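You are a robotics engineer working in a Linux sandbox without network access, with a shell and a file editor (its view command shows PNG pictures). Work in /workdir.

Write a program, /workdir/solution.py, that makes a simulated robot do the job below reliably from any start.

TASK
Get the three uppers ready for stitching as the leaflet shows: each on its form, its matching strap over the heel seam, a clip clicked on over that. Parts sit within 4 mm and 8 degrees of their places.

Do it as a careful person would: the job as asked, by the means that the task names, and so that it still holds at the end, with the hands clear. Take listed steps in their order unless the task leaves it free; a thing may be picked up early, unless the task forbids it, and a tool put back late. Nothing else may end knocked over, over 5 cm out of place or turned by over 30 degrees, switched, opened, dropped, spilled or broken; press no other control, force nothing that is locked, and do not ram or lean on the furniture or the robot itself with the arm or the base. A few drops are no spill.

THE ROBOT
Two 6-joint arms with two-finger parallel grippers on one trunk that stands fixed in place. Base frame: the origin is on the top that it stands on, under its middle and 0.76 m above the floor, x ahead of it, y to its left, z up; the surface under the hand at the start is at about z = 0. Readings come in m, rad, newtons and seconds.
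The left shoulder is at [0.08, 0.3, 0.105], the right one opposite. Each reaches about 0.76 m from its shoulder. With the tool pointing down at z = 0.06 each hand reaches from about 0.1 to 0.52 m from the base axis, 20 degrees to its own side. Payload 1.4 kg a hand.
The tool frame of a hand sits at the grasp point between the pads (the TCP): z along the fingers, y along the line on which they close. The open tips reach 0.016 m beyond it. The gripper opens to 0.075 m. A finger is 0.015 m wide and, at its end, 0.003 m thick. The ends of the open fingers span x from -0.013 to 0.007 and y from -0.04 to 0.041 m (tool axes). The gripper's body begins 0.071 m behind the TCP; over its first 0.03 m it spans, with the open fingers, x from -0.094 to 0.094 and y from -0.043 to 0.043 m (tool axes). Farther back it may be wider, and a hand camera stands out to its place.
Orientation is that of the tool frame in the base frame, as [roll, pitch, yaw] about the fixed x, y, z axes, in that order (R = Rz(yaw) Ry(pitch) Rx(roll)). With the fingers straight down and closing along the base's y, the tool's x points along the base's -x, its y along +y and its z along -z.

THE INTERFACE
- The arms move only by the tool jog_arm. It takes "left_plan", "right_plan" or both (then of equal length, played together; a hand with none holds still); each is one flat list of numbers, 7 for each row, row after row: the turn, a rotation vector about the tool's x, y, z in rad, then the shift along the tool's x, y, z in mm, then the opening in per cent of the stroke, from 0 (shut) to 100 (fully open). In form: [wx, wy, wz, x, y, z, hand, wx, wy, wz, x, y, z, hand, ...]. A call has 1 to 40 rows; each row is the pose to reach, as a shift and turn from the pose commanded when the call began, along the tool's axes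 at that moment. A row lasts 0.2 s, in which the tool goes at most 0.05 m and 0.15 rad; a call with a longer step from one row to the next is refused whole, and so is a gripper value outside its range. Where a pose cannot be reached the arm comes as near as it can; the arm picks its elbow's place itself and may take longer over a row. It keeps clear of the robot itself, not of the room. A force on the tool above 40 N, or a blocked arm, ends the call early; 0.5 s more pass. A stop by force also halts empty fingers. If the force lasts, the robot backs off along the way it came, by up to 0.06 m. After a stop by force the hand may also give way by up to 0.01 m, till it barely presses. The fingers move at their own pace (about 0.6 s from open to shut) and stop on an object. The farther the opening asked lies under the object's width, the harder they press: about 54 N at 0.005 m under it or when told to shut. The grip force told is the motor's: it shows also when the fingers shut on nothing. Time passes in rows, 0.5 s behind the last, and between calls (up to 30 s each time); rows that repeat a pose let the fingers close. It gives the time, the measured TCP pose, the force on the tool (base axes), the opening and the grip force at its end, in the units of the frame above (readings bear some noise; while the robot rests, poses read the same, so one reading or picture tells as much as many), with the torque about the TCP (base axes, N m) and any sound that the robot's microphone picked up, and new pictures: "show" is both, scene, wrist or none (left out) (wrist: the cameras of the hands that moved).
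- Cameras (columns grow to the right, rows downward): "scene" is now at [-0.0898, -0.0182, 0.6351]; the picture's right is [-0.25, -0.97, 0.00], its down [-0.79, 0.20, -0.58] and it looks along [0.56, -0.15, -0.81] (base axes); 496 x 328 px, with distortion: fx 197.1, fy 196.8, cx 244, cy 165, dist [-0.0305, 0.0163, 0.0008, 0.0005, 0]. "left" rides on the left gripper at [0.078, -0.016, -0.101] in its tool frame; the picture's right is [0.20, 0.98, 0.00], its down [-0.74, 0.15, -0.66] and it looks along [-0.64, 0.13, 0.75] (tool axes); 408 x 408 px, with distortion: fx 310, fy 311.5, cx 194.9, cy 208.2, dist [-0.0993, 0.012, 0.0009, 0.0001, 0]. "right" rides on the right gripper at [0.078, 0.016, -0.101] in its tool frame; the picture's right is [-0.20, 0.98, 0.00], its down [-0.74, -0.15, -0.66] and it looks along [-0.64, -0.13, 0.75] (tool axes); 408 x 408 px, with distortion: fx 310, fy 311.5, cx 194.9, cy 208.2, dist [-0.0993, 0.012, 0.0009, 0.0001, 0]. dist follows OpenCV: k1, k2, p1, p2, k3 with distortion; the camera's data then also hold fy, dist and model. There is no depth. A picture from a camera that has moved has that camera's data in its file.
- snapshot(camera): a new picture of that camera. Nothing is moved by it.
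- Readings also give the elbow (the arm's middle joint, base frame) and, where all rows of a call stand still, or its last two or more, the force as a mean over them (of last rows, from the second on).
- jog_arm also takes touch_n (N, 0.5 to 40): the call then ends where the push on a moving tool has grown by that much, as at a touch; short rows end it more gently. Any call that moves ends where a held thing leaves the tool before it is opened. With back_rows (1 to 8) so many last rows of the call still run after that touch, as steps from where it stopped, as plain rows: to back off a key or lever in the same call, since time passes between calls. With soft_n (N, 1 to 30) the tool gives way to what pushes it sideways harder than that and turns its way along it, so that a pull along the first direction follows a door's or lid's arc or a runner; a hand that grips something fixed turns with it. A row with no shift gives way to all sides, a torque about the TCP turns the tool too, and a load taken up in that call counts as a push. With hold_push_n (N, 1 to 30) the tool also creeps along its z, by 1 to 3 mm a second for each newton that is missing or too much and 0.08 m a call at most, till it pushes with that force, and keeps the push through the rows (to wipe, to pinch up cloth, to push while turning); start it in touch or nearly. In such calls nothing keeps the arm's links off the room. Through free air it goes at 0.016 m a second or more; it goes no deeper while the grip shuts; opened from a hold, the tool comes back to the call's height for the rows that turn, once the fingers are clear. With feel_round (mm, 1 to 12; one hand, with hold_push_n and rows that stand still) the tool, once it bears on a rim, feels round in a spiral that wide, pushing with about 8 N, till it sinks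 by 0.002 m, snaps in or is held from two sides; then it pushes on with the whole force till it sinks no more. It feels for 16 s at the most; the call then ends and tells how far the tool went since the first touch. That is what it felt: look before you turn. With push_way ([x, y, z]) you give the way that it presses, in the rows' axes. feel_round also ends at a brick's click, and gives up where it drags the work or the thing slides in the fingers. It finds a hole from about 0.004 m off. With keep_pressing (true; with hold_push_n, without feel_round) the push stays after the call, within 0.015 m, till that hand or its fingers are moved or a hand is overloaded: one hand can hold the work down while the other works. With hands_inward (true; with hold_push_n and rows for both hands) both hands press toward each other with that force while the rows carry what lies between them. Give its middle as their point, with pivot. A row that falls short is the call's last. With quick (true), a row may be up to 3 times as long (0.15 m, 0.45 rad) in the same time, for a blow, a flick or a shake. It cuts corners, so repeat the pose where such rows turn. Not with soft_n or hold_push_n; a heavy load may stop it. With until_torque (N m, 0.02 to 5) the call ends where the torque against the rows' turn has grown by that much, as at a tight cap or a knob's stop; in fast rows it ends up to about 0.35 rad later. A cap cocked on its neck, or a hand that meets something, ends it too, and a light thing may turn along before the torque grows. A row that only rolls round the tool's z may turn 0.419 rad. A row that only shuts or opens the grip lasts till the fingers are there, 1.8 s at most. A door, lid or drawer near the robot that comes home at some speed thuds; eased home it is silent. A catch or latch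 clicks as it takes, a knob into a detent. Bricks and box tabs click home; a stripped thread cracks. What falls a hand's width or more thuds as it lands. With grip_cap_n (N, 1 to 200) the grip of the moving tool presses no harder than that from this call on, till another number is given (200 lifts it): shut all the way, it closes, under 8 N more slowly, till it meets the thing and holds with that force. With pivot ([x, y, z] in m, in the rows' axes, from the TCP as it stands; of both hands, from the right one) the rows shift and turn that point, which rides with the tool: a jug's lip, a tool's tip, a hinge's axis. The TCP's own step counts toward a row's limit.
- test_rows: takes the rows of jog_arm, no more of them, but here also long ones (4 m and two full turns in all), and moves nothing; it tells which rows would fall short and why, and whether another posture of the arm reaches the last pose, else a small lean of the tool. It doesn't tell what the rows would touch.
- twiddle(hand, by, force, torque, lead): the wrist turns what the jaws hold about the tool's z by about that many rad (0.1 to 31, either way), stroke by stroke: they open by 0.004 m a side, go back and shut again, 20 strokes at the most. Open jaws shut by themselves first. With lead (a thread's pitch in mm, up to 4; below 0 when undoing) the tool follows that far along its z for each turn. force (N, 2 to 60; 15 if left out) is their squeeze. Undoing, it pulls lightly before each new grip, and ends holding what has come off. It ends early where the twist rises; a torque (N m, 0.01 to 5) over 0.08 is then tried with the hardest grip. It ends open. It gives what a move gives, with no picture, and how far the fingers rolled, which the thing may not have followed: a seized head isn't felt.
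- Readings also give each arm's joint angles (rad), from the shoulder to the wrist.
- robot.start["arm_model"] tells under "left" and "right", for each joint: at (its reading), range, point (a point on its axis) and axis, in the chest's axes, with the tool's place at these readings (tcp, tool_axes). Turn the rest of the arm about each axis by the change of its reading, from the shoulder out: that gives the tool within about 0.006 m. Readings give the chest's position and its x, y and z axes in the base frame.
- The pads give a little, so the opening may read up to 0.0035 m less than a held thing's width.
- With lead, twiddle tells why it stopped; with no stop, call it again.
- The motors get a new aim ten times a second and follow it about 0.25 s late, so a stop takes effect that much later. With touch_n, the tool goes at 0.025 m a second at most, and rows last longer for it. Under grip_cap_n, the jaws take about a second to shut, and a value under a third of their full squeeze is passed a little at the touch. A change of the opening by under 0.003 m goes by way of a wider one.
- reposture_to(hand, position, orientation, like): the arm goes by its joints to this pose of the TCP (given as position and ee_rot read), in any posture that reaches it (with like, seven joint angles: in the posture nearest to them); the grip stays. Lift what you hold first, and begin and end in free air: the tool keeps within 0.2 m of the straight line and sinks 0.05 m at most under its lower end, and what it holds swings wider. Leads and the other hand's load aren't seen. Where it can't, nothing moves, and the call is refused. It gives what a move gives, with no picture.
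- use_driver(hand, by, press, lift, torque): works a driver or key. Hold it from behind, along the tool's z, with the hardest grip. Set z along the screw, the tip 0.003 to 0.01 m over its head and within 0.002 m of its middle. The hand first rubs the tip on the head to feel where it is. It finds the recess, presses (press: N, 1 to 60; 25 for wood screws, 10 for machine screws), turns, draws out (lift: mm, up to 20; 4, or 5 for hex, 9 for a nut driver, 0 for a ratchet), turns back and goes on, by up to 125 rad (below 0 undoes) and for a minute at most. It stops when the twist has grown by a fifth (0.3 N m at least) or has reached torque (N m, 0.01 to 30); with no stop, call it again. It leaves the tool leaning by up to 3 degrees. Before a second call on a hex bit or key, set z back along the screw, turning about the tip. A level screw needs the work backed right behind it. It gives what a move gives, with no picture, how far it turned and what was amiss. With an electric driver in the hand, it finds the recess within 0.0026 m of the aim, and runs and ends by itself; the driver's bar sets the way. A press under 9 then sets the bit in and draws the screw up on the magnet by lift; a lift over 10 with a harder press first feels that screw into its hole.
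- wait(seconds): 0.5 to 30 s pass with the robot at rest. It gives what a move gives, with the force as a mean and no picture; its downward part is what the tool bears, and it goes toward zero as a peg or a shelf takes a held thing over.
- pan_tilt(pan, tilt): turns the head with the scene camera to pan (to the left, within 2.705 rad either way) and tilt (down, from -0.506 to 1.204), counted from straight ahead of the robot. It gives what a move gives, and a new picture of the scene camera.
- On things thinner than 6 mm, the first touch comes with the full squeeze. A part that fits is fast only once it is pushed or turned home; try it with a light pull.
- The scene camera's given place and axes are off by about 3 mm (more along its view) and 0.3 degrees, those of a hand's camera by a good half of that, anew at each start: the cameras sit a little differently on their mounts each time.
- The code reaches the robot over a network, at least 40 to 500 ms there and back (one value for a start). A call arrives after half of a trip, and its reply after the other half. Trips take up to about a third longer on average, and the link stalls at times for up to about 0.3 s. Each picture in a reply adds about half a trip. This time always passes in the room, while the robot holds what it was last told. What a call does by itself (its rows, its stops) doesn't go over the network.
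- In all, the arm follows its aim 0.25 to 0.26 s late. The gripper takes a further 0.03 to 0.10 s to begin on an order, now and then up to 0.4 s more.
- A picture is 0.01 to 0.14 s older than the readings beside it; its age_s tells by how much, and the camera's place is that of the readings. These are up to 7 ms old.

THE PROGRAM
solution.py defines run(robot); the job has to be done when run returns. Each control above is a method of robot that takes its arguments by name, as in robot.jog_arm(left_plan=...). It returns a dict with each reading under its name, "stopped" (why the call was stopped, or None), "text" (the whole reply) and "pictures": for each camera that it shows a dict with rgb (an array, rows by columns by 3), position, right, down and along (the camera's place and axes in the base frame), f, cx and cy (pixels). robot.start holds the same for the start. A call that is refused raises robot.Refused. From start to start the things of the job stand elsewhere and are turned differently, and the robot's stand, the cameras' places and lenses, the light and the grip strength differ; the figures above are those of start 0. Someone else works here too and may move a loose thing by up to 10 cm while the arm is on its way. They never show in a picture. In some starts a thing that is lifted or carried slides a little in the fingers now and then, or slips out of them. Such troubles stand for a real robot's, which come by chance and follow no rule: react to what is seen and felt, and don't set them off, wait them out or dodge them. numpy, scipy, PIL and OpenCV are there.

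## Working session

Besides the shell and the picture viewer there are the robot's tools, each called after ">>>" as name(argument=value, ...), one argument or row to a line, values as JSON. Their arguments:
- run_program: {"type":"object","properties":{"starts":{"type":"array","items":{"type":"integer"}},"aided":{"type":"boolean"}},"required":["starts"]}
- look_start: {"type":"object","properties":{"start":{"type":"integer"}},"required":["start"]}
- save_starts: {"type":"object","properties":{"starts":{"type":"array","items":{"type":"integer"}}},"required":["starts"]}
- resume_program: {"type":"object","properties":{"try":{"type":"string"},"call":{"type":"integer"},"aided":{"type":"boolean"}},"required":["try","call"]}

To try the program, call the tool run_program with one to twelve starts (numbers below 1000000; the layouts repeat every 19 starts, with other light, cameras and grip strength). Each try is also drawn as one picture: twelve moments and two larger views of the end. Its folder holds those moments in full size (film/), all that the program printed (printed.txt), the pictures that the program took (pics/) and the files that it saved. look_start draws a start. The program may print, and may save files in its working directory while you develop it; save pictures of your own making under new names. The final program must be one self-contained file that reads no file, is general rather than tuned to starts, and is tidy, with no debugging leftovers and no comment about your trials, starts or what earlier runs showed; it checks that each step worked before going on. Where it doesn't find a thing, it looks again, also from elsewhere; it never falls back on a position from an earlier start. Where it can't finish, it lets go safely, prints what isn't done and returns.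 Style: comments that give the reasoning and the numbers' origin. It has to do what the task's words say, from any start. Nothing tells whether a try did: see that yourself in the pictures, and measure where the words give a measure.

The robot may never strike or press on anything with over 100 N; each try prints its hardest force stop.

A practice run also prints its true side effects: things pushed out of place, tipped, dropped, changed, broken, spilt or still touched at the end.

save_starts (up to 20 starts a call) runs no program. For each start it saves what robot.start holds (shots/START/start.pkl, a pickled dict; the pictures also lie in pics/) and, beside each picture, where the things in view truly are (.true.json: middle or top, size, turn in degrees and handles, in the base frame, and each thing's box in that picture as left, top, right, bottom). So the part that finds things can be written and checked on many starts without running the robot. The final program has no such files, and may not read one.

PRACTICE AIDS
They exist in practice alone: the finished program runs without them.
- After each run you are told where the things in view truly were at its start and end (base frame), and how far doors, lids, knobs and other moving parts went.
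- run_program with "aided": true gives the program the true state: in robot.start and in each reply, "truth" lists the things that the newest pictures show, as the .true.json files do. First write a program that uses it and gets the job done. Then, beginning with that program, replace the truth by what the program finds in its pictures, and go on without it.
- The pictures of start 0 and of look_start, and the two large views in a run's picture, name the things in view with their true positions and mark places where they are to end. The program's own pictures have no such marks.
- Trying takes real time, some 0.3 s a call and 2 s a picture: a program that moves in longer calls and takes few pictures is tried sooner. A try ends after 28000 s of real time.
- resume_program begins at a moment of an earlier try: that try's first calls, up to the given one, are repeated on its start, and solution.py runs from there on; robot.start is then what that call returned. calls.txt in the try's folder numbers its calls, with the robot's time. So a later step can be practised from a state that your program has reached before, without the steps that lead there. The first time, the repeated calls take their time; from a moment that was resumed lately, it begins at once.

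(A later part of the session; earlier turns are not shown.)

View /workdir/v/chk.png

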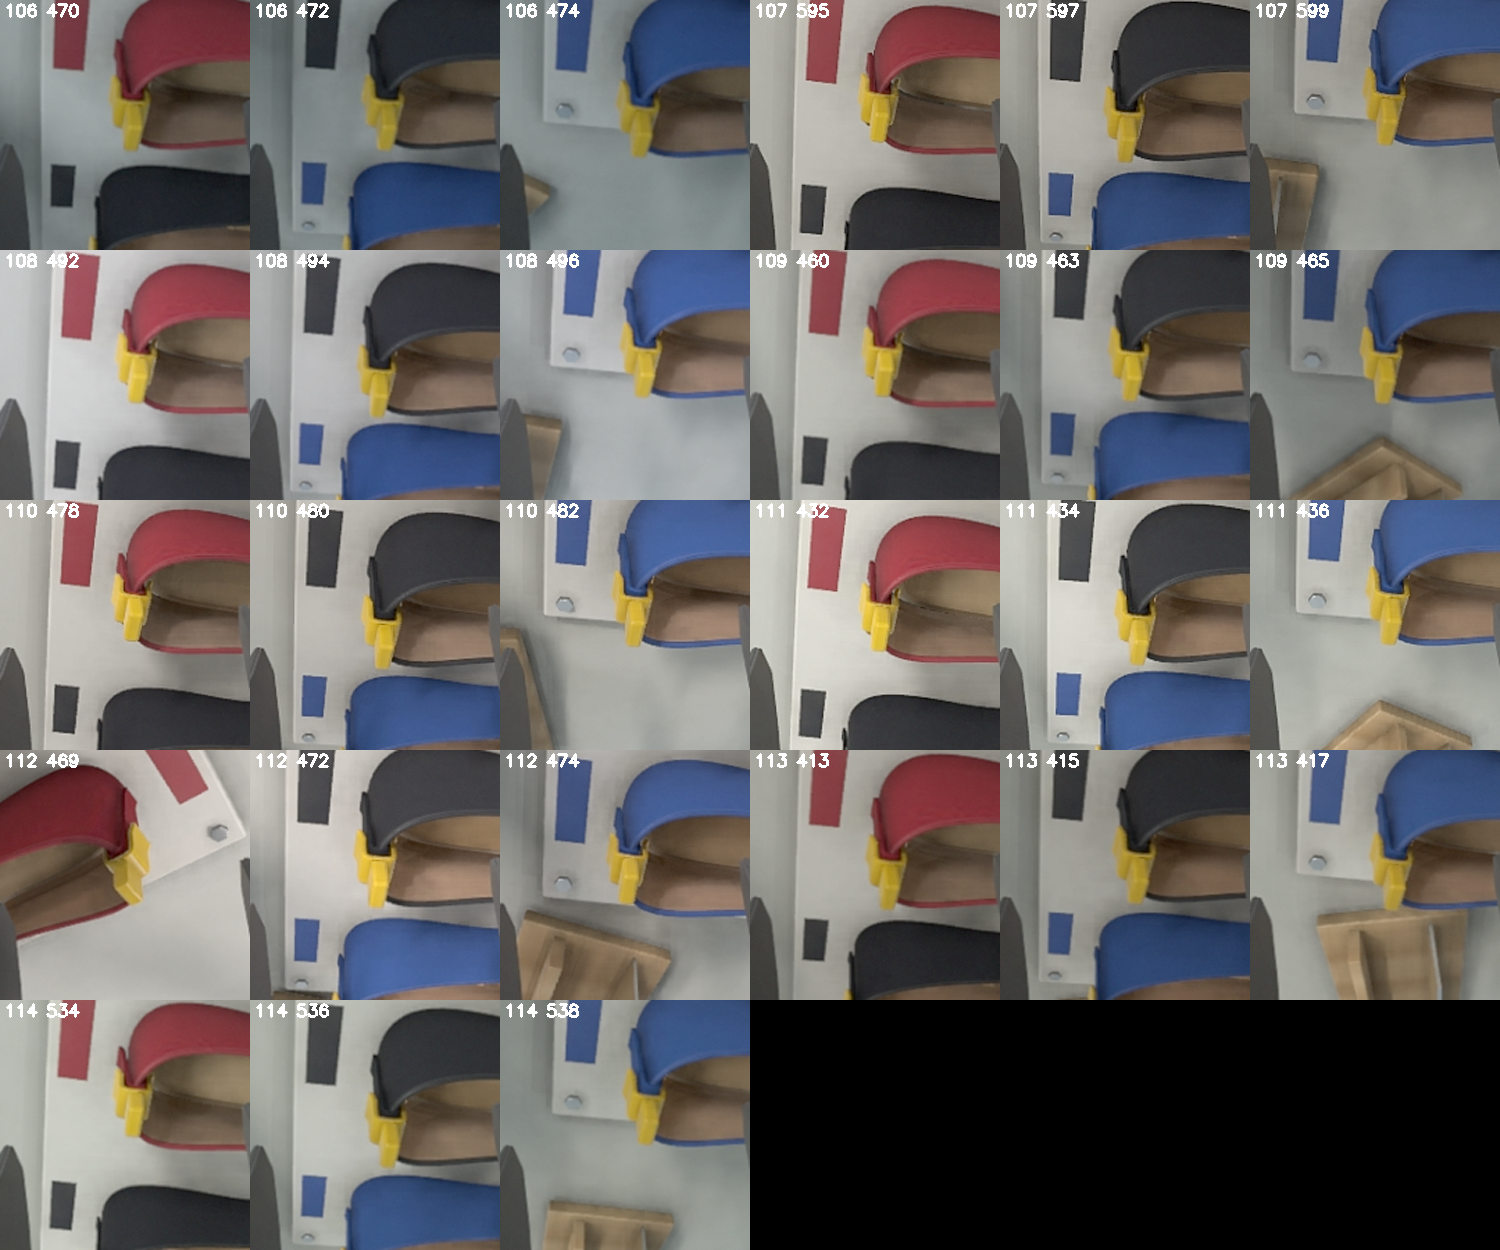

